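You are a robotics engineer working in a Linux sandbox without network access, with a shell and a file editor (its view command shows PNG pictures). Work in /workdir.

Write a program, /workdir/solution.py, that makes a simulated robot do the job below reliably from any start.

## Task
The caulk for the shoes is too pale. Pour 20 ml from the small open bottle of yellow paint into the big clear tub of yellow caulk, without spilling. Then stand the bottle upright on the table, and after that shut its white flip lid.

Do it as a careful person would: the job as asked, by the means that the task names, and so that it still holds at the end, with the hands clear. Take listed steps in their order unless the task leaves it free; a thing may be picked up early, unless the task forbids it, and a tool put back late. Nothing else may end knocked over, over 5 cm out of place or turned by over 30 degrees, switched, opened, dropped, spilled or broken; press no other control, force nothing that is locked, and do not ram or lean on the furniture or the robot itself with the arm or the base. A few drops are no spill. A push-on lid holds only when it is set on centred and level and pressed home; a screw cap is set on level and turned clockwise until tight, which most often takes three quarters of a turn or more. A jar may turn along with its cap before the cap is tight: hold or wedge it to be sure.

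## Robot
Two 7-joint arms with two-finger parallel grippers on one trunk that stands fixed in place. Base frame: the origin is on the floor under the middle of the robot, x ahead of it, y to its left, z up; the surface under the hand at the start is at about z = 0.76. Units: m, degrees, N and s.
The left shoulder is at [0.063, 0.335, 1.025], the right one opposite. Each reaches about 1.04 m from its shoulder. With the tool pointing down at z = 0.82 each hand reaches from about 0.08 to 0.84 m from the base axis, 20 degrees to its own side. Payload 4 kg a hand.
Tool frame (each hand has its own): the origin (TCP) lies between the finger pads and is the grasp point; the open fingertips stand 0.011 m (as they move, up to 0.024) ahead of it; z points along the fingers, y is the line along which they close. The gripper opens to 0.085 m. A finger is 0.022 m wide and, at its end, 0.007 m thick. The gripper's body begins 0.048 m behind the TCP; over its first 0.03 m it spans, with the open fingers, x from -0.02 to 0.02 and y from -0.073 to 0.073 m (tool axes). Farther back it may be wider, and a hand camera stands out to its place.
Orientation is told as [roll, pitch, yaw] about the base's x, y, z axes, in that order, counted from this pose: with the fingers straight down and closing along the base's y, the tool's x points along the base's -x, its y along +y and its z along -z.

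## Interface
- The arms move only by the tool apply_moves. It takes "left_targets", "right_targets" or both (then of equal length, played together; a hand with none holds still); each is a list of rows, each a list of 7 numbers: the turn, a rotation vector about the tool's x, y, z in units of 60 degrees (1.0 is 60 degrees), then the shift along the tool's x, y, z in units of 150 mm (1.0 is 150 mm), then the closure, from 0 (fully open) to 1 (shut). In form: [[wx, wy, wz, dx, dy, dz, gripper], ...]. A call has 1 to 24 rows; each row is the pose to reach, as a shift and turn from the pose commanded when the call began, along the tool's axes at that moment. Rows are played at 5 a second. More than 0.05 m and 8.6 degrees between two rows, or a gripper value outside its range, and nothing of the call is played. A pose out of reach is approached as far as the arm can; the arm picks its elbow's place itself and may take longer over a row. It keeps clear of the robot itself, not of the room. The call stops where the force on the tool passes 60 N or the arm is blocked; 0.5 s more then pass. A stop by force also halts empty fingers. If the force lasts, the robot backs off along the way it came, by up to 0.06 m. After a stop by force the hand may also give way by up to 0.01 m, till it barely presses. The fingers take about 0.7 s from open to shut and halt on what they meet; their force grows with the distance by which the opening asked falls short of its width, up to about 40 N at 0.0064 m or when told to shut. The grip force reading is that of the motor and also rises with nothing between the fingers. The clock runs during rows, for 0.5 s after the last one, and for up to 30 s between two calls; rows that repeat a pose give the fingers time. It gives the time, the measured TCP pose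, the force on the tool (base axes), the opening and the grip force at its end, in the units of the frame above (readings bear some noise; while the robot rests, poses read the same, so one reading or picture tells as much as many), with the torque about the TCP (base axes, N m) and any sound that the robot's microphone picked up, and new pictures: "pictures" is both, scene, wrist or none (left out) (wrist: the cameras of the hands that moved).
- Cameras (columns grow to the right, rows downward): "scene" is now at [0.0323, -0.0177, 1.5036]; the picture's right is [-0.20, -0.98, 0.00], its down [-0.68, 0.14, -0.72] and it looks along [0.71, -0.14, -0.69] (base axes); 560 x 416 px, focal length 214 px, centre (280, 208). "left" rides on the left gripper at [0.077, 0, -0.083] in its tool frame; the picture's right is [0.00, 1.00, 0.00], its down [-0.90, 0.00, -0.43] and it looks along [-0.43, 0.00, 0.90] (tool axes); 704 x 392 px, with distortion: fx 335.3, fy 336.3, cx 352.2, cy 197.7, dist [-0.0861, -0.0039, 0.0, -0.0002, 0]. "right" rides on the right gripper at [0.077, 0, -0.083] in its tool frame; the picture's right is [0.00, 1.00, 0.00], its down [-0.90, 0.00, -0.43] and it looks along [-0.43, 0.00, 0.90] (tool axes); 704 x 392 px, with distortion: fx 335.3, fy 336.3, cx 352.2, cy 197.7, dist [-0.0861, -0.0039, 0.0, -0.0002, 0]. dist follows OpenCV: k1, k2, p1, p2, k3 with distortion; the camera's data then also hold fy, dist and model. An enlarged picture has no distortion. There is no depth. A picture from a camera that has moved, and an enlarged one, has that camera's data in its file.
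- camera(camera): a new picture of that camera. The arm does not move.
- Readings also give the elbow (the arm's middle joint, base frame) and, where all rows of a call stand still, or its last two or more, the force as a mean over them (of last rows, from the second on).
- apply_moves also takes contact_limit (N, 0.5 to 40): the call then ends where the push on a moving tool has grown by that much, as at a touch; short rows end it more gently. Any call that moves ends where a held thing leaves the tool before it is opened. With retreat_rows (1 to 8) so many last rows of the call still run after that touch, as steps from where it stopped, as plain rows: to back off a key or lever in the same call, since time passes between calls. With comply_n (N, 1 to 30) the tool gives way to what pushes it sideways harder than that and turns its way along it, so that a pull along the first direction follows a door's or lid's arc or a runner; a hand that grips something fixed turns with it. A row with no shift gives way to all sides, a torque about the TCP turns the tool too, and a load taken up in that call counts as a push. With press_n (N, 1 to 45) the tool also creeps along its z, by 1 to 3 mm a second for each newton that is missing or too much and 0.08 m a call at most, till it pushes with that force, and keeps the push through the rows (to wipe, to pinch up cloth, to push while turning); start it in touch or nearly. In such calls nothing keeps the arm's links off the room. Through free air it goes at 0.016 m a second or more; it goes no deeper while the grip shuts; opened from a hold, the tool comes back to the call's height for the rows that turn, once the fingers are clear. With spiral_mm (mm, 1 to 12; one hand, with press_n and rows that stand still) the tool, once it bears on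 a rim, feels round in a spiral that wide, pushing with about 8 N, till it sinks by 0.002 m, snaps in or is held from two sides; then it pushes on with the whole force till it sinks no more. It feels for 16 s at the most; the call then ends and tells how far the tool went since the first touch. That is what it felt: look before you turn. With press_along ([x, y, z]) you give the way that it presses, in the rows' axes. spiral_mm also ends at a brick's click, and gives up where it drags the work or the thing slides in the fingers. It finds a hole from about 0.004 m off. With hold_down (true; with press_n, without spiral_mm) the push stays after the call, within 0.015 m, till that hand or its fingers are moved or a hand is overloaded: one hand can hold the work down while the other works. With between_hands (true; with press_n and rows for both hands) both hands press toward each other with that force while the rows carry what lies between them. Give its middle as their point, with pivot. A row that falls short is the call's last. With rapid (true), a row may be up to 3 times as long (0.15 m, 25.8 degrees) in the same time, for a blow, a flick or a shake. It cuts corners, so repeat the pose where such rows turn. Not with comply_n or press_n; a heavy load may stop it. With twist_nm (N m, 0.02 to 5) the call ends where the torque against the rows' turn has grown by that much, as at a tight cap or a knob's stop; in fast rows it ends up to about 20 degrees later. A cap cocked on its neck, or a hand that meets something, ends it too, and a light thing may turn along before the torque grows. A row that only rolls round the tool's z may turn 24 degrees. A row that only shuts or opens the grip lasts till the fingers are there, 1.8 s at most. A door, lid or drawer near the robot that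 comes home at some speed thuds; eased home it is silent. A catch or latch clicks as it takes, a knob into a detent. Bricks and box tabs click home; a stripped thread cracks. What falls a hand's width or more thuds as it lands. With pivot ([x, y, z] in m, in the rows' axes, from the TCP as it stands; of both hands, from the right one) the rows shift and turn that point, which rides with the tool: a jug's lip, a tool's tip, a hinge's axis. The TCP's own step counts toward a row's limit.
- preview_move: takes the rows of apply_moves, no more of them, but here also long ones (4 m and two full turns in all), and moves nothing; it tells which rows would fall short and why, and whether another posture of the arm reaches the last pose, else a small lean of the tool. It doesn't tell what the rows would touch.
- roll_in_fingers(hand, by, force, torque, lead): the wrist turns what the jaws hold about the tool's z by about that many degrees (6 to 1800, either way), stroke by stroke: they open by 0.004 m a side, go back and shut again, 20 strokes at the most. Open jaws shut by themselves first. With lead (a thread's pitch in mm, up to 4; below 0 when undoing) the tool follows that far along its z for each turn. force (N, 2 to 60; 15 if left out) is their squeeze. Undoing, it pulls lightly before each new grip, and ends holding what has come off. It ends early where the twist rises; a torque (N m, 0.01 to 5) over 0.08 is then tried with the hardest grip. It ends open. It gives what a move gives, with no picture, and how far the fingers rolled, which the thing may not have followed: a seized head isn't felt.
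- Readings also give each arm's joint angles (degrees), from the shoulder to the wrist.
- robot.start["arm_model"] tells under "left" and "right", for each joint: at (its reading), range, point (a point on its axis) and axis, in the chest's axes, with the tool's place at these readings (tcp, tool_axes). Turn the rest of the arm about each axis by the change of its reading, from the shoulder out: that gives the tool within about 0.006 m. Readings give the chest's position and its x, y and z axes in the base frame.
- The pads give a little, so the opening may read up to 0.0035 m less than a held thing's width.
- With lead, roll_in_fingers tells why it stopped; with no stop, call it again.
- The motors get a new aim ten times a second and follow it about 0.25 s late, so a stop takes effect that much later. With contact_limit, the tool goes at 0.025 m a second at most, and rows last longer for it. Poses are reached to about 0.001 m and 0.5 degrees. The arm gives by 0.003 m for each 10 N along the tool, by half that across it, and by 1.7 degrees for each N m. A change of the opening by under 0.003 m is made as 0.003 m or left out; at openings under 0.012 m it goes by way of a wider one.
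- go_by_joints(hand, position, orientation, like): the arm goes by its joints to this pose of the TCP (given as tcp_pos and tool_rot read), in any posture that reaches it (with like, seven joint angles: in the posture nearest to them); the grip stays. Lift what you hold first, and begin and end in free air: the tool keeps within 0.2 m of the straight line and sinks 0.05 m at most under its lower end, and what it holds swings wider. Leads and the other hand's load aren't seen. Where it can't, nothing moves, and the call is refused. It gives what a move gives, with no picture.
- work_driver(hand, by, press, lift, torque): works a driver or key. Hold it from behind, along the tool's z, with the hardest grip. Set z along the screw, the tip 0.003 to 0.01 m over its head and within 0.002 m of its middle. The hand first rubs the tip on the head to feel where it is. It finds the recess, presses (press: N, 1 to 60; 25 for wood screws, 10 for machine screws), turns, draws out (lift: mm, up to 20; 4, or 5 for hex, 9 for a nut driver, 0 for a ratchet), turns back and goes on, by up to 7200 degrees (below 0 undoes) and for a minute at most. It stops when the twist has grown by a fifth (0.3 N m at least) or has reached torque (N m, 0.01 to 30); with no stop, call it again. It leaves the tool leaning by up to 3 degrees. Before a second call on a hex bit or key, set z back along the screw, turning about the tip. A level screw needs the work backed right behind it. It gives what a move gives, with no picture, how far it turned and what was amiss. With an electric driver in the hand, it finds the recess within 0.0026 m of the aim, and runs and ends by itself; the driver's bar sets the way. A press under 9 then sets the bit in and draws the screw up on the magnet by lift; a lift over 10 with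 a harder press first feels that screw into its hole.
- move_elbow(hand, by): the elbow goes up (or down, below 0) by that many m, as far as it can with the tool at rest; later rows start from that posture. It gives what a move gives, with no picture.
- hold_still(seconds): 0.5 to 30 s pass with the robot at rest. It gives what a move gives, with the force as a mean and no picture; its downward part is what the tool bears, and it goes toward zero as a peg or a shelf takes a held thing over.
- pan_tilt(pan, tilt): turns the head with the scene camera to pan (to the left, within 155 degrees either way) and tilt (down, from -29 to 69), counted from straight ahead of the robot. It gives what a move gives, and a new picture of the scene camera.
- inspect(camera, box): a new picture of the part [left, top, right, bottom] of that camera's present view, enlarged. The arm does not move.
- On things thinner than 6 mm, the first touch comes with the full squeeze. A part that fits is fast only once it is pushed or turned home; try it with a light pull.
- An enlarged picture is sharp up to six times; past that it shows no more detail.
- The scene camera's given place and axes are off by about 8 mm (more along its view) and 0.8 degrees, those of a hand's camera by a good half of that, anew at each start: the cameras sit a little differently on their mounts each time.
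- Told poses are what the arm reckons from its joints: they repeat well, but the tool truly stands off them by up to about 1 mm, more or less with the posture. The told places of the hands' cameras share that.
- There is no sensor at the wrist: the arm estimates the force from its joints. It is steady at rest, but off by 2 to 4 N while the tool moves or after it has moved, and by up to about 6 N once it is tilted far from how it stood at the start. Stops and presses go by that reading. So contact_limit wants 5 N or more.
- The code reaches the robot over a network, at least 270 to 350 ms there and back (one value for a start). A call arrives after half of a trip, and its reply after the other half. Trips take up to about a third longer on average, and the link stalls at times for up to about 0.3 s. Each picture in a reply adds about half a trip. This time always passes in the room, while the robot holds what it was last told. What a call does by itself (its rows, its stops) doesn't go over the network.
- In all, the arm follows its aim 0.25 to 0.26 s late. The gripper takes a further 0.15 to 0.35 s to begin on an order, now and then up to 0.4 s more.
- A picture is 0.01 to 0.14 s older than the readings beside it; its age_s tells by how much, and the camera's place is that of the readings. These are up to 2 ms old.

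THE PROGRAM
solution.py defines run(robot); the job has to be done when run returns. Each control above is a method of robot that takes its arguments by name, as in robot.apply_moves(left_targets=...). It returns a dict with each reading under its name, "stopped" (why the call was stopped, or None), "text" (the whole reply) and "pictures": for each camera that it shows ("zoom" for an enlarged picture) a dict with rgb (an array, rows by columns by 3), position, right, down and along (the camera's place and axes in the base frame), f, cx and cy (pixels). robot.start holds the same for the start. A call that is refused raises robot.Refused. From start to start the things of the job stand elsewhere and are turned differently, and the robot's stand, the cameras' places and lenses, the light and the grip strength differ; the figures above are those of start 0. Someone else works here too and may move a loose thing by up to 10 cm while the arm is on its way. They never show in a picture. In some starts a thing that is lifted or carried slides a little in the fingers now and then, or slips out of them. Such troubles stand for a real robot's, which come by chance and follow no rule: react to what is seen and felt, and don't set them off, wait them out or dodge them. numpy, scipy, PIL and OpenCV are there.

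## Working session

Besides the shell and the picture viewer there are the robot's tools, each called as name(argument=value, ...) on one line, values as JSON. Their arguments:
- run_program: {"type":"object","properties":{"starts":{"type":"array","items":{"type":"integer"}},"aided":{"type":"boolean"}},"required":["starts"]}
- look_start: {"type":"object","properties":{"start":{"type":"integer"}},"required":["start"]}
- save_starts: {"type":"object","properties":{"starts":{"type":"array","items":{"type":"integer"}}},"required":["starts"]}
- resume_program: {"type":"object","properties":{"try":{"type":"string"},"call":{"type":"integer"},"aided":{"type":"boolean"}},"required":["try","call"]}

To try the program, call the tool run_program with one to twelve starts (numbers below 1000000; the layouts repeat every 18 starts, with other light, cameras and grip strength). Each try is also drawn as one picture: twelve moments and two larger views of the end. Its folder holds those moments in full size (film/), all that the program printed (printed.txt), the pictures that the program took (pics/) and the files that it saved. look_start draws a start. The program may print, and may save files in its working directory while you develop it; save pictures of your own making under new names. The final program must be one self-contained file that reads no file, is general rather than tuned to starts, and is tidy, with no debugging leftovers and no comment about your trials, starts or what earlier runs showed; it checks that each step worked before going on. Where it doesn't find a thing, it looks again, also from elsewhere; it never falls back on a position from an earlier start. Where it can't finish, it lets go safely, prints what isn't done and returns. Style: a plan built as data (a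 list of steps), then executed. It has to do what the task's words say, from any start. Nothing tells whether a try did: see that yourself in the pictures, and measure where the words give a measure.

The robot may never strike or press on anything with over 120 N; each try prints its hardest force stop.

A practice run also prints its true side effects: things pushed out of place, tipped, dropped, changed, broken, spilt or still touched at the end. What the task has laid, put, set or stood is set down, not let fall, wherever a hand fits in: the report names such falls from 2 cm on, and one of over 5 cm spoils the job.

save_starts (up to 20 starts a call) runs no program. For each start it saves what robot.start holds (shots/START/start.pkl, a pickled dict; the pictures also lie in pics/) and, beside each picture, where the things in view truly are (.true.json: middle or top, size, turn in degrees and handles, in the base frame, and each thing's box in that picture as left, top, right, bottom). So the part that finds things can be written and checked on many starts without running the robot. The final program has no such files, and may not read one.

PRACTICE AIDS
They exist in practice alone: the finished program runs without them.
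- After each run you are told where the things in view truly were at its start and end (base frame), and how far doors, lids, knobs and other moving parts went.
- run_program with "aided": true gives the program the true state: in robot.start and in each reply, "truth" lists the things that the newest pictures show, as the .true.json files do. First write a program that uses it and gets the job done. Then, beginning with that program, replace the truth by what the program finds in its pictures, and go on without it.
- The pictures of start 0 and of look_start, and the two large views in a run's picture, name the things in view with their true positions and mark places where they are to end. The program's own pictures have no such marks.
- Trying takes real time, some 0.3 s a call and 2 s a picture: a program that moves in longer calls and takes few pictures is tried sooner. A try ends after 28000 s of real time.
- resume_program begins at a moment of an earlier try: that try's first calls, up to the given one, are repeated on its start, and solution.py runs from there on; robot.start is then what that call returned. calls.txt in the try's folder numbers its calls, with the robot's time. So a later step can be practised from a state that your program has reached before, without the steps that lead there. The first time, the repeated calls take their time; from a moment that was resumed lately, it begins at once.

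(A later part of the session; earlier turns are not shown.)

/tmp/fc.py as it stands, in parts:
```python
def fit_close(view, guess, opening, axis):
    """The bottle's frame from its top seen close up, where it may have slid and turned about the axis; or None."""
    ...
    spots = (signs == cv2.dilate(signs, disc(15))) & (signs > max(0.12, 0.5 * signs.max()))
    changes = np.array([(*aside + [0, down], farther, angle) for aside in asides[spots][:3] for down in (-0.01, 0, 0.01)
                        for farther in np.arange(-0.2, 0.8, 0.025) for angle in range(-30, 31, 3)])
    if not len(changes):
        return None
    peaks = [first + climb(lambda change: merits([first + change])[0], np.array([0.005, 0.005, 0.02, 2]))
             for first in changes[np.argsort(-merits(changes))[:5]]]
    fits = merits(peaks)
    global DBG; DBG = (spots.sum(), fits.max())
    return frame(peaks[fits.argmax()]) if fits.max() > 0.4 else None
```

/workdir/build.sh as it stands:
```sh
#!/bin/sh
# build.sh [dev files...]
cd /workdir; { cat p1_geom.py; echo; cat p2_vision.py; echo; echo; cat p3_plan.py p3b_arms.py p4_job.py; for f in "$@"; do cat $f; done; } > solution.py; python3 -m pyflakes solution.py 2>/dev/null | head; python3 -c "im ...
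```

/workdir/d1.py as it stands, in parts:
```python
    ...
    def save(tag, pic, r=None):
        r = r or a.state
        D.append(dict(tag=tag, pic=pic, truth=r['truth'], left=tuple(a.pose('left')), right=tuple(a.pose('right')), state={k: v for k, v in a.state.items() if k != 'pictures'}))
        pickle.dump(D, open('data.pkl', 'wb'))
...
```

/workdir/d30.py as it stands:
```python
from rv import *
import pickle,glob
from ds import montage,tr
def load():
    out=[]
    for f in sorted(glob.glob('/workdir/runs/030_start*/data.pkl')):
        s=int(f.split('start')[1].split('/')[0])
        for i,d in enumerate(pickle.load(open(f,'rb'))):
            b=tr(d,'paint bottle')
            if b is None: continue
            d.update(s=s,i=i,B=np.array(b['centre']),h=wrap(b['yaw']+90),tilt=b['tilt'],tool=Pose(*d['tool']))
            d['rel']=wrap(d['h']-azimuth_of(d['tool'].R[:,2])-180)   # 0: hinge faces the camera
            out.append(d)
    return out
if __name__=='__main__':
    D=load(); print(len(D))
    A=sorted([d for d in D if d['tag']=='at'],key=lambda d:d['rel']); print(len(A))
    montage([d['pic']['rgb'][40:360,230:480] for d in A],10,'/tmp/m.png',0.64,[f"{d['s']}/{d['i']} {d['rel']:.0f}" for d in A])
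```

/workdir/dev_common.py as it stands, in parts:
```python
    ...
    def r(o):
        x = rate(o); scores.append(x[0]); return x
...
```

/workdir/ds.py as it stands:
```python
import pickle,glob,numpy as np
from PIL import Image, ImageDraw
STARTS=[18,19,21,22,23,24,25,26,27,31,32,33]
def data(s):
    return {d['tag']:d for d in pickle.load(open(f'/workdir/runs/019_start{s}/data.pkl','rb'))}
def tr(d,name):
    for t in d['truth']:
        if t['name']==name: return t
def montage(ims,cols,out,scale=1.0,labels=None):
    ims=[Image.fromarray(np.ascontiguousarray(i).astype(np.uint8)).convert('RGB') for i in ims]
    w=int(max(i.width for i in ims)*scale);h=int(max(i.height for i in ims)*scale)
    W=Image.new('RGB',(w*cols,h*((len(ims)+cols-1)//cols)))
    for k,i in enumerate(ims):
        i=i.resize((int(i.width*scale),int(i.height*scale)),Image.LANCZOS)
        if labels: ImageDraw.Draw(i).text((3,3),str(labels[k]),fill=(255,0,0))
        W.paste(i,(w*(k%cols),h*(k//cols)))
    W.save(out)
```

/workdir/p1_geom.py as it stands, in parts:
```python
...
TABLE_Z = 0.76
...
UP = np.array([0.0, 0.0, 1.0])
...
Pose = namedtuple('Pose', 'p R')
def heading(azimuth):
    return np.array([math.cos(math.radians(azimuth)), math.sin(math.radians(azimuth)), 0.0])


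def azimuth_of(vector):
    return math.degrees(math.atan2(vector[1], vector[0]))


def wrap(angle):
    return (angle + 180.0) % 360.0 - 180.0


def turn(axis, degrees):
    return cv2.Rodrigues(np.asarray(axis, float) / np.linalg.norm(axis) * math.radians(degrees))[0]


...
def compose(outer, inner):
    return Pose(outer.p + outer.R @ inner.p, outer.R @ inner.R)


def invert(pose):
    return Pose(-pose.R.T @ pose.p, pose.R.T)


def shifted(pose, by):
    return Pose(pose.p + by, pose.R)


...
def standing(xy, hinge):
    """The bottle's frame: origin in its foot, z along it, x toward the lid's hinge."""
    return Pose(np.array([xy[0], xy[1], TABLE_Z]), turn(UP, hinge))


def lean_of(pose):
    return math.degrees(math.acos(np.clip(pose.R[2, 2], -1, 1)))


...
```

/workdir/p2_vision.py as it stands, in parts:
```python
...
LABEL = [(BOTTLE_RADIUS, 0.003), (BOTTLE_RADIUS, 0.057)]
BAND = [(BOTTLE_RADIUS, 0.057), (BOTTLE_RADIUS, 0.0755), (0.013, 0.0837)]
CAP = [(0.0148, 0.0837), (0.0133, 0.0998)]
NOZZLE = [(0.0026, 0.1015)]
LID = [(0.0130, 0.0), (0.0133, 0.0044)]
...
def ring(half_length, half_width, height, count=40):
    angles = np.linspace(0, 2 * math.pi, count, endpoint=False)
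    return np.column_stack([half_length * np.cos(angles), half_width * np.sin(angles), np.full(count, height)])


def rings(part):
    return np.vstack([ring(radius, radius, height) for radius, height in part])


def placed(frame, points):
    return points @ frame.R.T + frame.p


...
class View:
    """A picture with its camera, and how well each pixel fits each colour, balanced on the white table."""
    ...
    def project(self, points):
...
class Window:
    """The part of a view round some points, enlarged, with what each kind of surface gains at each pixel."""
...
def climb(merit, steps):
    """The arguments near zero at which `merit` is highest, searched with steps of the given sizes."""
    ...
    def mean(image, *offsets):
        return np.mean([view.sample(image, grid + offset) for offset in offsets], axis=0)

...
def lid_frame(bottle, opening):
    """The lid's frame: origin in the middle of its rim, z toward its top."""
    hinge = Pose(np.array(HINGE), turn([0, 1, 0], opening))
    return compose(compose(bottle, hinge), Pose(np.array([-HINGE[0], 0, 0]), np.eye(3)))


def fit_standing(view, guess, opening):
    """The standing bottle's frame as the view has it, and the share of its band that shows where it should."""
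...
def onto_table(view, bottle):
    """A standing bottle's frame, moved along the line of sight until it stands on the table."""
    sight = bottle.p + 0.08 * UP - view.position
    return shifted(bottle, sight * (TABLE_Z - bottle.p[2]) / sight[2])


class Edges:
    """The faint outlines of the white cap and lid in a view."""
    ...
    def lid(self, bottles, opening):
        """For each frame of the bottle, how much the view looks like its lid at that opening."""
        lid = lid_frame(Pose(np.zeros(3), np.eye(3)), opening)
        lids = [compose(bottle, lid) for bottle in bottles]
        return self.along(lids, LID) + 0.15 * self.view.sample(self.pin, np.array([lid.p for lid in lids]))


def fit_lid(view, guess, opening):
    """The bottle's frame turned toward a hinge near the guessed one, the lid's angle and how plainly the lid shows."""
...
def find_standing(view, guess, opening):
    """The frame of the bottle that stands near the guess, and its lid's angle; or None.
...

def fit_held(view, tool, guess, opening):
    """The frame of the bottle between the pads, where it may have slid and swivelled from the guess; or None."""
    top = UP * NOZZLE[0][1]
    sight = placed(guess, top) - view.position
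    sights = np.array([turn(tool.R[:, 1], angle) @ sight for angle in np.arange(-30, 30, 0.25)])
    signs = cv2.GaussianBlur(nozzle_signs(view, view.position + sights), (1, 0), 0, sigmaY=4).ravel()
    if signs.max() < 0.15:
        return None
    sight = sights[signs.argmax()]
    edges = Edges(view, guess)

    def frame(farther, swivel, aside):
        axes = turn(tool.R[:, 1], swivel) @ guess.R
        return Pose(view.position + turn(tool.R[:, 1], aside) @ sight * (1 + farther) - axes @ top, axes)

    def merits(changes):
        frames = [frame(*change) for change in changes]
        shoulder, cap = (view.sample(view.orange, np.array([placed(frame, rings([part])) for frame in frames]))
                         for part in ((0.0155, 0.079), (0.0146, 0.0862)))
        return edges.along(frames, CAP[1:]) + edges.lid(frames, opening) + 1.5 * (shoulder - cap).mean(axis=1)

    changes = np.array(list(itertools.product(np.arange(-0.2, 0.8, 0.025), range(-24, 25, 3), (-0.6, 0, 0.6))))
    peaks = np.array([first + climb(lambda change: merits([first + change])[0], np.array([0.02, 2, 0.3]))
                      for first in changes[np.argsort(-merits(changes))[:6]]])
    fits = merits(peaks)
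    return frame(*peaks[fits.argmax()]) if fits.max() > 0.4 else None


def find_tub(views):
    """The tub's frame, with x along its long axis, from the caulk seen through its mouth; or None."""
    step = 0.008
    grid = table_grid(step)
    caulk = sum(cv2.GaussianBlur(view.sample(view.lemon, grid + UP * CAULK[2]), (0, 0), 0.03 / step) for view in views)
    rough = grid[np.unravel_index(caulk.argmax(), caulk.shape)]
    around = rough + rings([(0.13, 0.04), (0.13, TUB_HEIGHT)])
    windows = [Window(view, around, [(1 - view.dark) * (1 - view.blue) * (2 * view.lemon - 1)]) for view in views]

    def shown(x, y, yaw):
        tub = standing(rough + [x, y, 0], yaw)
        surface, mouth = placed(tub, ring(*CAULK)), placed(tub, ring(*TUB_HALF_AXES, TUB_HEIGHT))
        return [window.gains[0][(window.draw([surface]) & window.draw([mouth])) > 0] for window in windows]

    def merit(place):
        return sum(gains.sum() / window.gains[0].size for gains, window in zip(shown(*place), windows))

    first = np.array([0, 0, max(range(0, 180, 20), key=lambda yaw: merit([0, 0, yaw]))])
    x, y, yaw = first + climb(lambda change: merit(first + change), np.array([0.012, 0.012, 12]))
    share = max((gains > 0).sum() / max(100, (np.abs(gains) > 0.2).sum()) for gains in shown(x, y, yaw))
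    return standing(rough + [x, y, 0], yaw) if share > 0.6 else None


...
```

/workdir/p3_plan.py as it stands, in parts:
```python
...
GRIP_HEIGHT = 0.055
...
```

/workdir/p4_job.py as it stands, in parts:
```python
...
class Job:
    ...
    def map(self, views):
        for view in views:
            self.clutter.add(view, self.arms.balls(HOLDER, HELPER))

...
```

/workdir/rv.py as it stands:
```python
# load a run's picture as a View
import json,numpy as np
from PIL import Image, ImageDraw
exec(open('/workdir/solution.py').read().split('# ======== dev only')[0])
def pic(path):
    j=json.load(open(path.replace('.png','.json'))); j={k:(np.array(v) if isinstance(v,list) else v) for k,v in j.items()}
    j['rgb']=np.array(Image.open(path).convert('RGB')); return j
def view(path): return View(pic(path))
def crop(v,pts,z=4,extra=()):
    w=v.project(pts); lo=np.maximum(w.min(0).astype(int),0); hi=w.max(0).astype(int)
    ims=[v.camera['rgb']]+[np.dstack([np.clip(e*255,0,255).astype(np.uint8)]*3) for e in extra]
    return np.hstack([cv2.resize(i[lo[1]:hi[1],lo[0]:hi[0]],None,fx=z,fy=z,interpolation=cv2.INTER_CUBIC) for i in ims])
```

```bash
cd /workdir && cat > t21.py <<'EOF'
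from d30 import *
exec(open('/tmp/fc.py').read())
def lefts(run):
    fs=sorted(glob.glob(f'runs/{run}/pics/*_left.png'))[1:]
    return fs
def toolof(v,ref):
    # the tool's pose from the camera's, with a reference pair
    C=lambda v:Pose(v.position,np.column_stack([v.camera['right'],v.camera['down'],v.camera['along']]))
    return compose(C(v),compose(invert(C(ref[0])),ref[1]))
def outline(v,fr,op=128):
    im=v.camera['rgb'].copy()
    if fr is not None:
        for c in [ring(0.0133,0.0133,0.0998),ring(.0155,.0155,.079),ring(.0158,.0158,.003)]:
            cv2.polylines(im,[np.round(v.project(placed(fr,c))).astype(np.int32)],True,(255,0,0),1)
        cv2.polylines(im,[np.round(v.project(placed(lid_frame(fr,op),ring(.013,.013,0)))).astype(np.int32)],True,(255,0,0),1)
    return im[40:392,200:520]
ims=[]
for run,pairs in (('029_start55',[(183,185,(0.547,0.094),-135)]),):
    pass
import os,re
for run,z0 in (('029_start20',0),('028_start59',0)):
    print(run,[(os.path.basename(f)[:3],round(pic(f)['position'][2],3)) for f in lefts(run)])
print(json.load(open('runs/029_start55/pics/185_left.json')).keys())
EOF
python3 t21.py
```

```text
029_start20 [('006', np.float64(1.208)), ('008', np.float64(1.21)), ('014', np.float64(1.015)), ('016', np.float64(0.96)), ('023', np.float64(1.015)), ('026', np.float64(0.96)), ('028', np.float64(0.923)), ('032', np.float64(0.922)), ('034', np.float64(0.935)), ('051', np.float64(1.208)), ('053', np.float64(1.21)), ('059', np.float64(1.015)), ('061', np.float64(0.96)), ('067', np.float64(1.015)), ('070', np.float64(0.96)), ('072', np.float64(0.922)), ('076', np.float64(0.923)), ('078', np.float64(0.934)), ('080', np.float64(0.934)), ('083', np.float64(0.935)), ('085', np.float64(0.934)), ('087', np.float64(0.935)), ('090', np.float64(0.934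)), ('092', np.float64(0.935)), ('100', np.float64(0.956)), ('106', np.float64(1.015)), ('109', np.float64(0.96)), ('110', np.float64(0.96)), ('150', np.float64(0.925)), ('188', np.float64(0.925)), ('225', np.float64(0.926)), ('228', np.float64(0.926)), ('229', np.float64(0.926)), ('232', np.float64(0.923)), ('234', np.float64(0.943)), ('249', np.float64(1.209)), ('251', np.float64(1.21)), ('256', np.float64(1.015)), ('258', np.float64(0.96)), ('266', np.float64(1.015)), ('267', np.float64(1.015)), ('269', np.float64(0.96)), ('271', np.float64(0.922)), ('274', np.float64(0.922)), ('275', np.float64(0.922)), ('277', np.float64(0.942)), ('279', np.float64(0.962)), ('281', np.float64(0.982)), ('283', np.float64(1.002)), ('285', np.float64(1.002)), ('286', np.float64(1.002)), ('288', np.float64(1.023)), ('290', np.float64(1.098)), ('292', np.float64(1.099)), ('293', np.float64(1.099)), ('299', np.float64(1.099)), ('300', np.float64(1.099)), ('303', np.float64(0.972)), ('308', np.float64(0.923)), ('309', np.float64(0.923)), ('310', np.float64(0.923)), ('346', np.float64(0.924)), ('382', np.float64(0.925)), ('383', np.float64(0.925)), ('388', np.float64(0.952)), ('393', np.float64(1.015)), ('394', np.float64(1.015)), ('395', np.float64(1.015)), ('397', np.float64(0.959)), ('398', np.float64(0.96)), ('399', np.float64(0.96)), ('401', np.float64(0.922)), ('404', np.float64(0.923)), ('413', np.float64(0.923)), ('415', np.float64(0.923)), ('423', np.float64(0.95))]
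028_start59 [('007', np.float64(1.208)), ('009', np.float64(1.21)), ('015', np.float64(1.015)), ('018', np.float64(0.96)), ('025', np.float64(1.014)), ('028', np.float64(0.959)), ('030', np.float64(0.922)), ('034', np.float64(0.922)), ('036', np.float64(0.934)), ('039', np.float64(0.934)), ('041', np.float64(0.934)), ('044', np.float64(0.934)), ('052', np.float64(0.951)), ('058', np.float64(1.015)), ('061', np.float64(0.96)), ('062', np.float64(0.96)), ('103', np.float64(0.924)), ('142', np.float64(0.925)), ('180', np.float64(0.925)), ('183', np.float64(0.925)), ('186', np.float64(0.922)), ('189', np.float64(0.942)), ('191', np.float64(0.962)), ('193', np.float64(0.982)), ('195', np.float64(1.002)), ('197', np.float64(1.022)), ('199', np.float64(1.098)), ('202', np.float64(1.097)), ('207', np.float64(1.1)), ('208', np.float64(1.1)), ('213', np.float64(0.972)), ('218', np.float64(0.927)), ('255', np.float64(0.925)), ('291', np.float64(0.925)), ('327', np.float64(0.925)), ('330', np.float64(0.925)), ('334', np.float64(0.923)), ('336', np.float64(0.942)), ('338', np.float64(0.962)), ('340', np.float64(0.983)), ('342', np.float64(1.002)), ('344', np.float64(1.022)), ('346', np.float64(1.098)), ('347', np.float64(1.098)), ('349', np.float64(1.098)), ('355', np.float64(1.099)), ('376', np.float64(1.209)), ('378', np.float64(1.21)), ('383', np.float64(1.015)), ('385', np.float64(0.96)), ('390', np.float64(1.015)), ('391', np.float64(1.015)), ('393', np.float64(0.96)), ('394', np.float64(0.96)), ('431', np.float64(0.925)), ('466', np.float64(0.925)), ('470', np.float64(0.952)), ('476', np.float64(1.015)), ('478', np.float64(0.96)), ('480', np.float64(0.922)), ('483', np.float64(0.923)), ('491', np.float64(0.923)), ('493', np.float64(0.923)), ('500', np.float64(0.95))]
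dict_keys(['position', 'right', 'down', 'along', 'f', 'cx', 'cy', 'fy', 'dist', 'model', 'age_s'])
```

```bash
cd /workdir && cat > t21.py <<'EOF'
from d30 import *
exec(open('/tmp/fc.py').read())
C=lambda v:Pose(v.position,np.column_stack([v.camera['right'],v.camera['down'],v.camera['along']]))
def outline(v,fr,op=128):
    im=v.camera['rgb'].copy()
    if fr is not None:
        for c in [ring(0.0133,0.0133,0.0998),ring(.0155,.0155,.079),ring(.0158,.0158,.003)]:
            cv2.polylines(im,[np.round(v.project(placed(fr,c))).astype(np.int32)],True,(255,0,0),1)
        cv2.polylines(im,[np.round(v.project(placed(lid_frame(fr,op),ring(.013,.013,0)))).astype(np.int32)],True,(255,0,0),1)
    return im[40:392,200:520]
ims=[]
for run,a,b,B,h in (('029_start55',183,185,(0.547,0.094),-135),('029_start20',32,34,(0.813,-0.089),-138),('029_start20',232,234,(0.542,0.087),-138),('028_start59',334,355,(0.541,0.167),-140)):
    va,vb=(view(f'runs/{run}/pics/{n:03d}_left.png') for n in (a,b))
    s=fit_close(va,standing(B,h),128,UP); y=va.camera['right']; f=fit_close(va,s,128,y)
    g=compose(C(vb),compose(invert(C(va)),f)); n=fit_close(vb,g,128,vb.camera['right'])
    c=n and compose(invert(g),n); print(run,b,DBG,c and (round(lean_of(c)),(1000*(placed(c,UP*GRIP_HEIGHT)-UP*GRIP_HEIGHT)).round()))
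    ims+=[outline(va,f),outline(vb,n)]
montage(ims,4,'/tmp/m.png')
EOF
python3 t21.py
```

```text
029_start55 185 (np.int64(1), np.float64(1.3737332462340528)) (9, array([ -4.,  -9., -16.]))
029_start20 34 (np.int64(2), np.float64(2.004652755944859)) (2, array([  2.,   5., -13.]))
029_start20 234 (np.int64(1), np.float64(1.3335728187027114)) (9, array([ -2.,  -6., -18.]))
028_start59 355 (np.int64(1), np.float64(0.056367074838066245)) None
```

View /tmp/m.png

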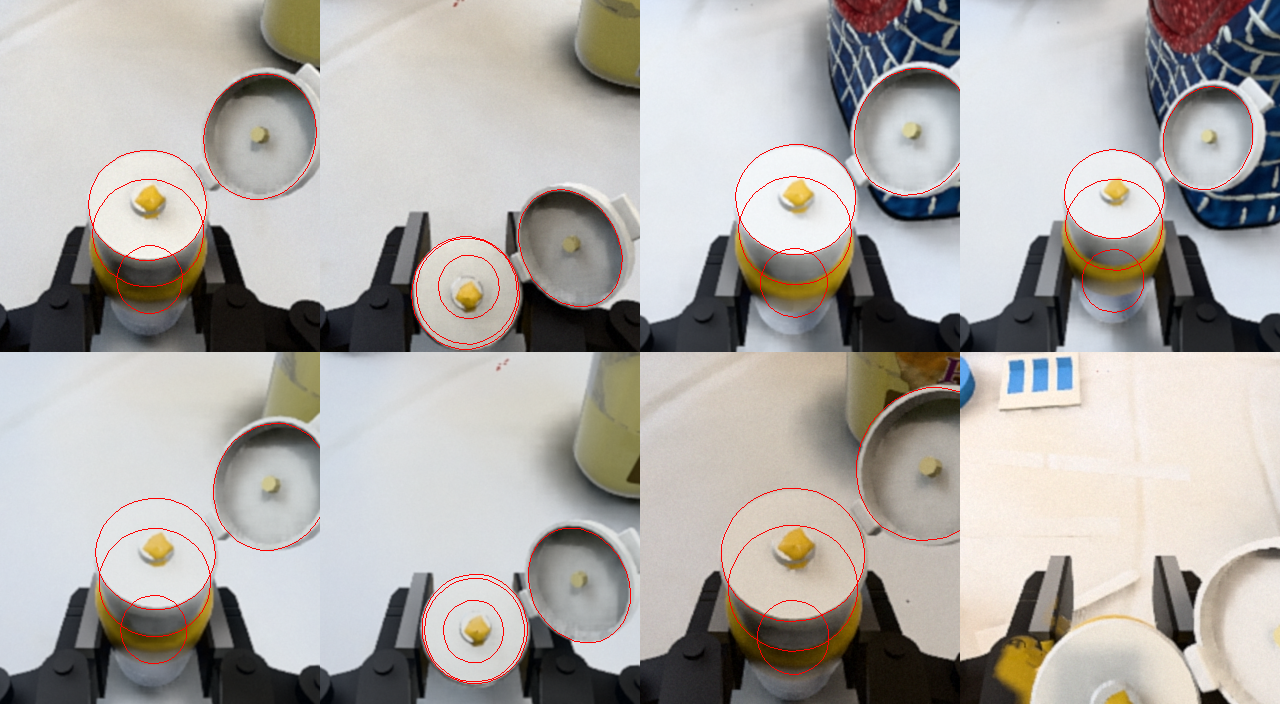

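```bash
cd /workdir && cat > t22.py <<'EOF'
from d30 import *
ims=[];L=[]
for n in (186,199,202,208,213,334,336,344,346,349,355):
    p=pic(f'runs/028_start59/pics/{n:03d}_left.png'); ims.append(p['rgb'][40:392,200:520]); L.append(f"{n} dip {math.degrees(math.asin(-p['along'][2])):.0f}")
montage(ims,6,'/tmp/m.png',0.8,L)
EOF
python3 t22.py; grep -n "DIP\|pour" runs/028_start59/log.txt | cut -c1-170
```

```text
7:   pick pour -70 ease 0.41 of 1
11:   pick pour -90 ease 0.44 of 5
13:   DIP [104.59, 1] took 0 w 0.5476923076923077 lean 7.2
16:pour t 281-339 wall 197 cpu 6.7 bottle [0.539 0.175] -138 150 true ([0.541, 0.172, 0.811], -137.0, 0) around -70 w None
20:   pick pour -90 ease 0.46 of 1
23:   DIP [103.13, 1] took 0 w 0.3672222222222222 lean 7.0
25:pour t 495-536 wall 159 cpu 5.2 bottle [0.541 0.165] -135 150 true ([0.573, -0.172, 0.982], -158.0, 5) around -70 w None
30:   pick pour -55 ease 0.30 of 4
```

View /tmp/m.png

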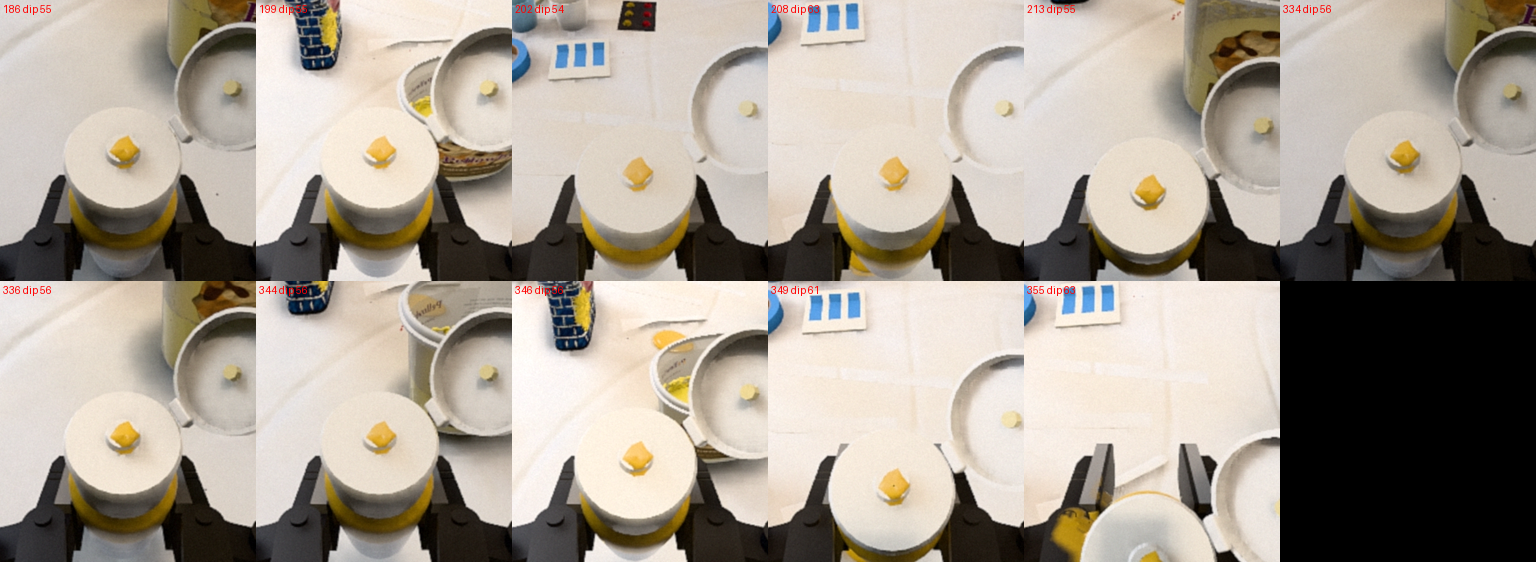

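```bash
cd /workdir && python3 - <<'EOF'
s=open('p2_vision.py').read()
a=s.index('def fit_held('); b=s.index('def find_tub(')
new=open('/tmp/fc.py').read().replace("    global DBG; DBG = (spots.sum(), fits.max())\n","")
s=s[:a]+new+'\n\n'+s[b:]
open('p2_vision.py','w').write(s)
EOF
./build.sh
cat > t23.py <<'EOF'
from d30 import *
import time,sys
from multiprocessing import Pool
D=[d for d in load() if d['tag'] in('mid','ready')]
from ds import STARTS,data
for s in STARTS:
    for k,d in data(s).items():
        if k in('mid','ready'):
            b=tr(d,'paint bottle'); d.update(s=s,i=k,B=np.array(b['centre']),h=wrap(b['yaw']+90),rel=0); D.append(d)
for n in (21,22,23,24): D.append(dict(s=67,i='old%d'%n,pic=pic(f'runs/028_start67/pics/0{n}_left.png'),B=np.array([0.8,-0.006]),h=-169,rel=0,tag='mid'))
def one(k):
    d=D[k]; rng=np.random.default_rng(k)
    v=View(d['pic']); g=standing(d['B'][:2]+rng.uniform(-0.01,0.01,2),rng.uniform(0,360))
    f=find_standing(v,g,None)
    if f is None: return d['s'],d['i'],'NONE'
    b=onto_table(v,f[0]); e=(b.p[:2]-d['B'][:2])*1000
    return d['s'],d['i'],d['tag'],round(d['rel']),e.round().tolist(),round(wrap(azimuth_of(b.R[:,0])-d['h'])),f[1]
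if __name__=='__main__':
    R=Pool(2).map(one,range(len(D)))
    bad=[r for r in R if r[2]=='NONE' or r[-1]!=128 or abs(r[-2])>9]
    print(len(R),len(bad)); [print(r) for r in bad]
EOF
time OMP_NUM_THREADS=1 python3 t23.py
```

```text
136 17
(28, 1, 'ready', 35, [1.0, -3.0], 54, 80)
(29, 7, 'ready', -7, [1.0, -2.0], 0, None)
(48, 7, 'ready', -40, [-1.0, -1.0], 0, None)
(53, 7, 'ready', -36, [-0.0, -10.0], 10, 128)
(56, 0, 'mid', 112, [3.0, -4.0], -10, 128)
(64, 1, 'ready', 35, [0.0, -4.0], 55, None)
(64, 13, 'ready', -23, [3.0, 0.0], -86, None)
(66, 0, 'NONE')
(67, 0, 'mid', 81, [-1.0, 3.0], 76, None)
(18, 'mid', 'mid', 0, [-2.0, -2.0], 2, None)
(26, 'mid', 'mid', 0, [4.0, -1.0], -3, 150)
(26, 'ready', 'ready', 0, [4.0, 1.0], -3, 139)
(32, 'mid', 'mid', 0, [-2.0, -6.0], -3, None)
(67, 'old21', 'mid', 0, [-1.0, 3.0], 77, None)
(67, 'old22', 'mid', 0, [-1.0, 3.0], 77, 56)
(67, 'old23', 'mid', 0, [-1.0, 3.0], 77, 56)
(67, 'old24', 'mid', 0, [-1.0, 2.0], 76, None)
real	0m45.165s
user	1m28.747s
sys	0m0.527s
```

```bash
cd /workdir && cat > t24.py <<'EOF'
from t23 import *
def draw(d):
    v=View(d['pic']); g=standing(d['B'][:2],d['h']); fr,sh=fit_standing(v,g,128); fr2,a,sg=fit_lid(v,fr,128)
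    im=v.camera['rgb'].copy(); z=3
    w=v.project(placed(g,UP*0.085)).astype(int); x0,y0=max(0,w[0]-70),max(0,w[1]-70)
    c=lambda i:cv2.resize(i[y0:y0+140,x0:x0+140],None,fx=z,fy=z,interpolation=cv2.INTER_CUBIC)
    raw=c(im); im=raw.copy()
    for part in [placed(fr,rings(p)) for p in(LABEL,BAND,CAP,NOZZLE)]+[placed(lid_frame(fr,128),rings(LID))]:
        cv2.polylines(im,[cv2.convexHull(np.round((v.project(part)-[x0,y0]+0.5)*z-0.5).astype(np.int32))],True,(255,0,0),1)
    print(d['s'],d['i'],'share %.2f sign %.2f'%(sh,sg),a,((fr.p-g.p)*1000).round(),round(wrap(azimuth_of(fr2.R[:,0])-d['h'])),'burnt %.2f'%(d['pic']['rgb'].max(2)>=251).mean())
    return [raw,im]
ims=[]
for key in ((28,1),(64,1),(64,13),(66,0),(67,0),(29,7),(48,7),(32,'mid')):
    ims+=draw([d for d in D if (d['s'],d['i'])==key][0])
montage(ims,4,'/tmp/m.png',0.8)
EOF
python3 t24.py
```

```text
28 1 share 0.97 sign 0.17 56 [ 1. -1.  2.] -30 burnt 0.15
64 1 share 0.97 sign 0.18 56 [-1. -1.  4.] -33 burnt 0.11
64 13 share 0.95 sign 0.27 128 [-1.  1.  5.] 0 burnt 0.27
66 0 share 0.42 sign 0.30 128 [1. 2. 2.] 0 burnt 0.01
67 0 share 0.96 sign 0.25 128 [  1.  -4. -14.] 0 burnt 0.63
29 7 share 0.99 sign 0.13 128 [  9.  -9. -13.] 0 burnt 0.00
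48 7 share 0.97 sign 0.22 128 [ 3. -5. -7.] 0 burnt 0.40
32 mid share 0.86 sign 0.18 128 [-2. -5.  2.] 3 burnt 0.40
```

View /tmp/m.png

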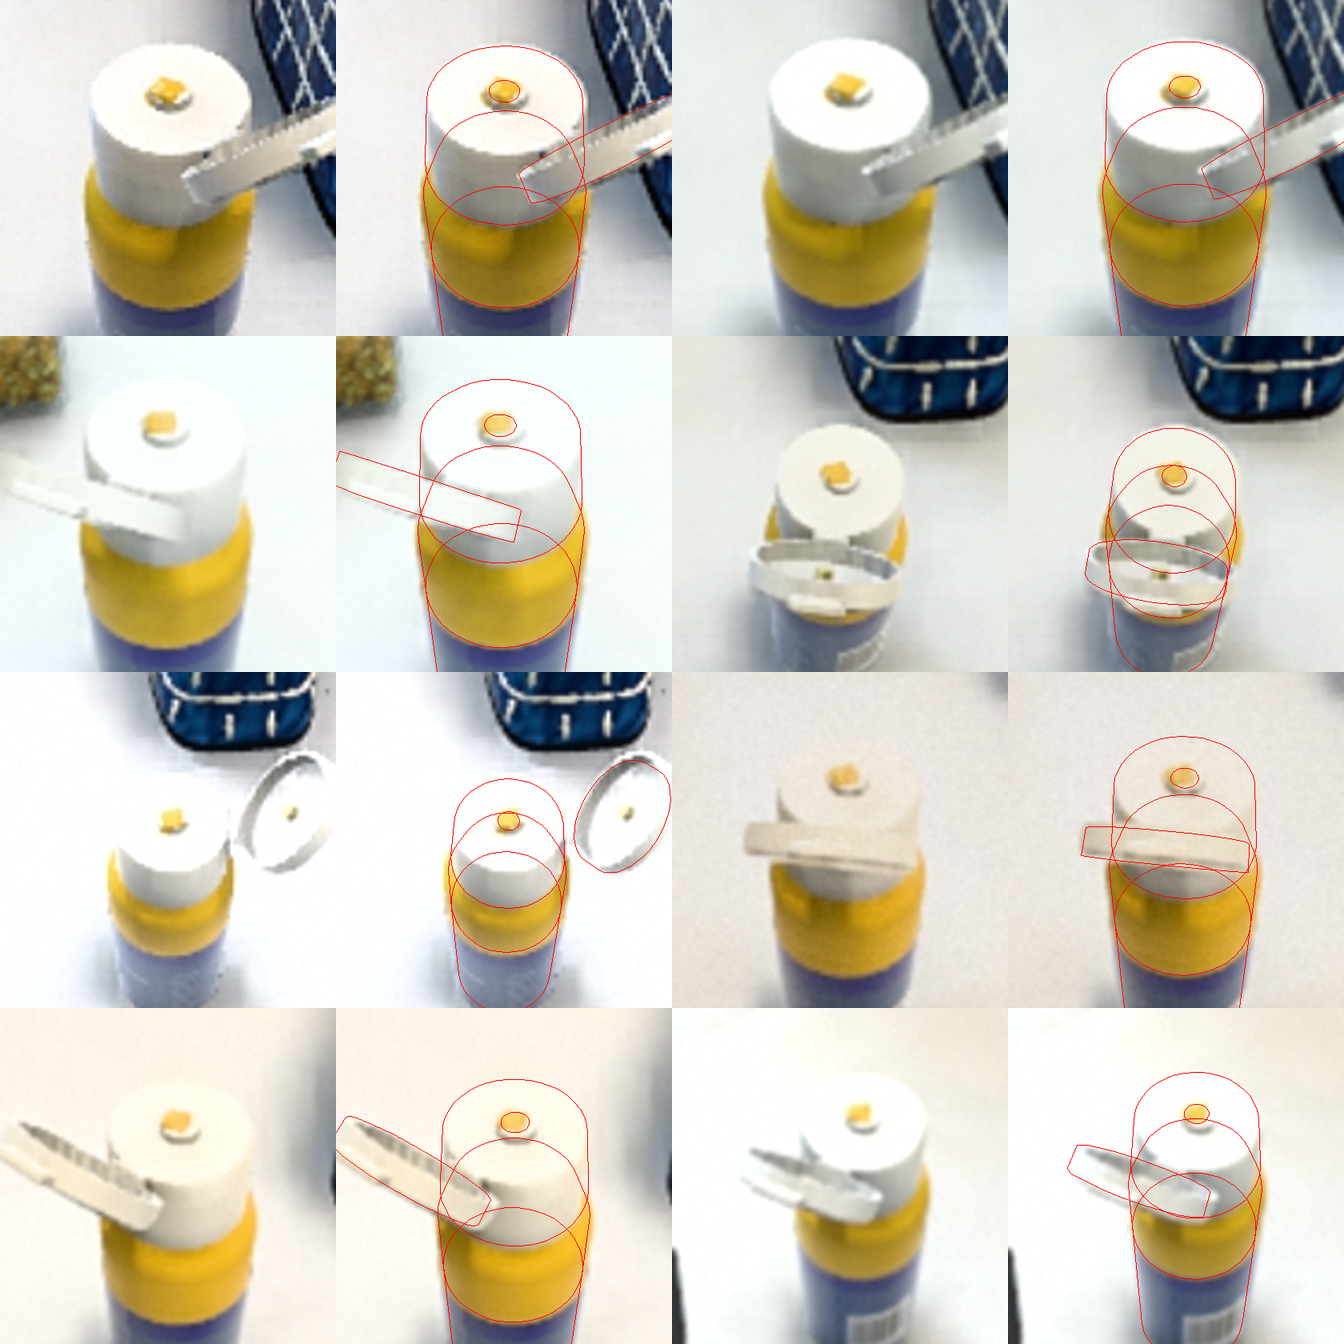

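```bash
cd /workdir && cat > t25.py <<'EOF'
from t23 import *
def fit2(view, guess, lid):
    parts = [placed(guess, rings(part)) for part in (LABEL, BAND, CAP, NOZZLE)]
    if lid: parts.append(placed(lid_frame(guess, 128), 1.1 * rings(LID)))
    seen, white = 1 - view.dark, -0.5 * view.orange
    gains = [0.3 * seen * (2 * view.blue - 0.7), seen * (2 * view.orange - 1), white, 4 * (2 * view.yellow - 1), white]
    window = Window(view, placed(guess, rings([(0.042, -0.01), (0.038, 0.115)])), gains)
    def shown(shift):
        drawn = window.draw([part + shift for part in parts])
        return [gain[drawn == number] for number, gain in enumerate(window.gains, 1)]
    def merit(shift):
        gains = shown(shift)
        return sum(gain.sum() for gain in gains) + 0.5 * np.maximum(gains[1], 0).sum()
    steps = np.arange(-0.015, 0.016, 0.003)
    first = max((right * view.camera['right'] + down * view.camera['down'] for right in steps for down in steps), key=merit)
    shift = first + climb(lambda change: merit(first + change), np.full(3, 0.003))
    g = shown(shift)
    sh=[(x > 0).sum() / max(20, (np.abs(x) > 0.05).sum()) for x in (g[0],g[1],g[3])]
    return merit(shift), shifted(guess, shift), sh
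def one(k):
    d=D[k]; rng=np.random.default_rng(k)
    v=View(d['pic']); out=[]
    for neg in (0,1):
        off=rng.uniform(-0.01,0.01,2) if not neg else heading(rng.uniform(0,360))[:2]*rng.uniform(0.03,0.1)
        h0=rng.uniform(0,360)
        fits=[fit2(v,standing(d['B'][:2]+off,h0+h),True) for h in range(0,360,60)]
        m,f,sh=max(fits,key=lambda f:f[0])
        b=onto_table(v,f); e=(b.p[:2]-d['B'][:2])*1000
        out.append([*e,1000*(f.p[2]-TABLE_Z),*sh])
    return out
if __name__=='__main__':
    R=np.array(Pool(2).map(one,range(len(D)))); np.save('/tmp/R.npy',R)
    P,N=R[:,0],R[:,1]
    print('pos pct',np.percentile(np.abs(P),[0,5,50,95,100],axis=0).round(2))
    for k in np.argsort(P[:,4])[:8]: print(D[k]['s'],D[k]['i'],round(D[k]['rel']),P[k].round(2))
    for k in np.argsort(P[:,3])[:4]: print('lab',D[k]['s'],D[k]['i'],round(D[k]['rel']),P[k].round(2))
    far=np.hypot(N[:,0],N[:,1])>12
    print('neg',far.sum())
    for k in np.argsort(-(N[:,3:].sum(1))*far)[:14]: print(D[k]['s'],D[k]['i'],N[k].round(2))
EOF
time OMP_NUM_THREADS=1 python3 t25.py
```

```text
pos pct [[1.000e-02 3.000e-02 1.000e-01 2.100e-01 3.000e-02 4.800e-01]
 [2.200e-01 1.800e-01 4.600e-01 3.400e-01 6.400e-01 5.700e-01]
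 [1.660e+00 2.050e+00 5.170e+00 6.400e-01 9.400e-01 7.600e-01]
 [4.870e+00 7.240e+00 1.406e+01 9.000e-01 9.800e-01 9.000e-01]
 [8.490e+00 9.700e+00 1.852e+01 9.600e-01 1.000e+00 9.500e-01]]
66 0 -9 [ 1.44  0.98 -0.21  0.54  0.03  0.94]
66 18 6 [1.37 0.97 6.31 0.66 0.44 0.84]
64 6 5 [ 0.45 -1.89  3.36  0.67  0.56  0.67]
29 6 -7 [  1.97  -2.86 -14.45   0.44   0.57   0.57]
54 24 -20 [ -0.87   3.66 -11.63   0.52   0.57   0.55]
28 6 5 [ 2.17 -0.06  3.06  0.56  0.6   0.87]
68 18 -6 [-2.29  0.46  2.23  0.45  0.63  0.64]
68 0 -20 [-2.6  -0.08 -3.01  0.29  0.64  0.71]
lab 68 12 -81 [-1.21 -2.26 -0.29  0.21  0.95  0.55]
lab 68 24 -38 [-1.72 -0.72 -0.65  0.22  0.73  0.64]
lab 68 0 -20 [-2.6  -0.08 -3.01  0.29  0.64  0.71]
lab 53 0 -62 [ 3.62 -7.82  4.13  0.3   0.9   0.75]
neg 99
18 mid [  -5.79   17.48 -344.04    0.76    0.93    0.65]
67 old23 [  4.33  21.38 -62.1    0.     0.78   0.98]
67 13 [  99.72    4.78 -231.43    0.      0.95    0.55]
69 13 [ 3.2880e+01 -1.2522e+02 -5.5507e+02  8.7000e-01  0.0000e+00  3.0000e-01]
22 mid [-2.30700e+01 -4.57500e+01 -1.70211e+03  9.60000e-01  0.00000e+00
  2.00000e-01]
53 18 [-157.2    53.12   13.8     1.11    0.      0.  ]
64 6 [-82.19 -53.1   -9.94   0.     0.     1.  ]
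32 mid [-19.88  24.23   2.9    0.     0.     0.99]
68 0 [-10.96  30.19   0.42   0.     0.     0.95]
68 18 [-7.7  31.72  2.86  0.    0.    0.92]
28 6 [103.69  43.82  14.27   0.     0.86   0.  ]
28 12 [105.48  43.15  18.47   0.     0.85   0.  ]
28 25 [ -42.13 -139.97   15.6     0.85    0.      0.  ]
48 25 [-1.74600e+01  2.24000e+01 -3.11436e+03  5.00000e-01  0.00000e+00
  2.00000e-01]
real	0m47.338s
user	1m32.941s
sys	0m0.579s
```

```bash
cd /workdir && cat > t26.py <<'EOF'
from d30 import *
from multiprocessing import Pool
D=[d for d in load() if d['tag'] in('at','down')]
from ds import STARTS,data
for s in STARTS:
    for k,d in data(s).items():
        if k in('at','reshut'):
            b=tr(d,'paint bottle'); d.update(s=s,i=k,B=np.array(b['centre']),h=wrap(b['yaw']+90),rel=0); D.append(d)
OPS=(128,150,105,85,65)
def one(k):
    d=D[k]; rng=np.random.default_rng(k)
    v=View(d['pic']); g=standing(d['B'][:2]+rng.uniform(-0.01,0.01,2),rng.uniform(0,360))
    f=fit_close(v,g,128,UP)
    if f is None: return (d['s'],d['i'],'NONE')
    edges=Edges(v,f)
    sight=placed(f,UP*0.1)-v.position
    frames=[Pose(f.p+sight*far,turn(UP,a)) for far in (-0.1,-0.05,0,0.05,0.1) for a in range(0,360,3)]
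    S=np.array([edges.lid(frames,o) for o in OPS]).reshape(len(OPS),5,120)
    dist=np.abs(wrap(np.arange(0,360,3)-d['h']))
    return (d['s'],d['i'],round(d['rel']),round(1000*(f.p[2]-TABLE_Z)),'true',S[0,2][dist<8].max().round(2),S[0][:,dist<8].max().round(2),'other op',S[1:][:,:,dist<20].max().round(2),'wrong128',S[0][:,dist>25].max().round(2),'wrongany',S[:,:,dist>25].max().round(2))
if __name__=='__main__':
    R=Pool(2).map(one,range(len(D)))
    print([r for r in R if len(r)==3])
    R=[r for r in R if len(r)>3]
    A=np.array([[r[3],r[5],r[6],r[8],r[10],r[12]] for r in R]); print(len(A)); print(np.percentile(A,[0,5,25,50,75,95,100],axis=0).round(2))
    for k in np.argsort(A[:,2]-A[:,5])[:10]: print(*R[k])
    print()
    for k in np.argsort(A[:,2]-A[:,3])[:5]: print(*R[k])
EOF
time OMP_NUM_THREADS=1 python3 t26.py
```

```text
[]
132
[[-2.1e+01 -4.0e-02  1.9e-01  1.4e-01  0.0e+00  1.0e-01]
 [-1.3e+01  4.0e-02  3.0e-01  1.9e-01  2.0e-02  1.2e-01]
 [-1.0e+01  1.3e-01  3.7e-01  2.3e-01  5.0e-02  1.8e-01]
 [-1.0e+00  2.8e-01  4.4e-01  2.7e-01  7.0e-02  2.3e-01]
 [ 2.0e+00  4.0e-01  5.3e-01  3.7e-01  1.3e-01  2.7e-01]
 [ 7.0e+00  5.5e-01  6.4e-01  5.9e-01  3.1e-01  3.5e-01]
 [ 9.0e+00  7.4e-01  7.9e-01  7.0e-01  3.8e-01  5.0e-01]]
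28 5 35 3 true 0.26 0.5 other op 0.25 wrong128 0.05 wrongany 0.5
64 5 35 4 true 0.49 0.49 other op 0.29 wrong128 0.04 wrongany 0.49
66 2 -9 8 true 0.17 0.29 other op 0.22 wrong128 0.28 wrongany 0.28
28 29 25 3 true 0.15 0.31 other op 0.25 wrong128 0.03 wrongany 0.28
67 8 49 -9 true 0.14 0.35 other op 0.25 wrong128 0.07 wrongany 0.32
64 20 23 -7 true -0.04 0.24 other op 0.26 wrong128 0.05 wrongany 0.21
28 26 25 3 true 0.28 0.31 other op 0.22 wrong128 0.05 wrongany 0.27
64 14 -23 4 true 0.29 0.29 other op 0.28 wrong128 0.2 wrongany 0.25
68 20 -6 0 true 0.09 0.19 other op 0.26 wrong128 0.06 wrongany 0.15
67 2 81 -10 true 0.25 0.39 other op 0.34 wrong128 0.32 wrongany 0.35

68 20 -6 0 true 0.09 0.19 other op 0.26 wrong128 0.06 wrongany 0.15
26 at 0 -9 true 0.55 0.65 other op 0.68 wrong128 0.1 wrongany 0.24
64 20 23 -7 true -0.04 0.24 other op 0.26 wrong128 0.05 wrongany 0.21
33 reshut 0 -7 true 0.5 0.64 other op 0.66 wrong128 0.07 wrongany 0.23
56 5 113 -12 true 0.41 0.52 other op 0.53 wrong128 0.05 wrongany 0.3
real	1m4.854s
user	2m2.341s
sys	0m2.778s
```

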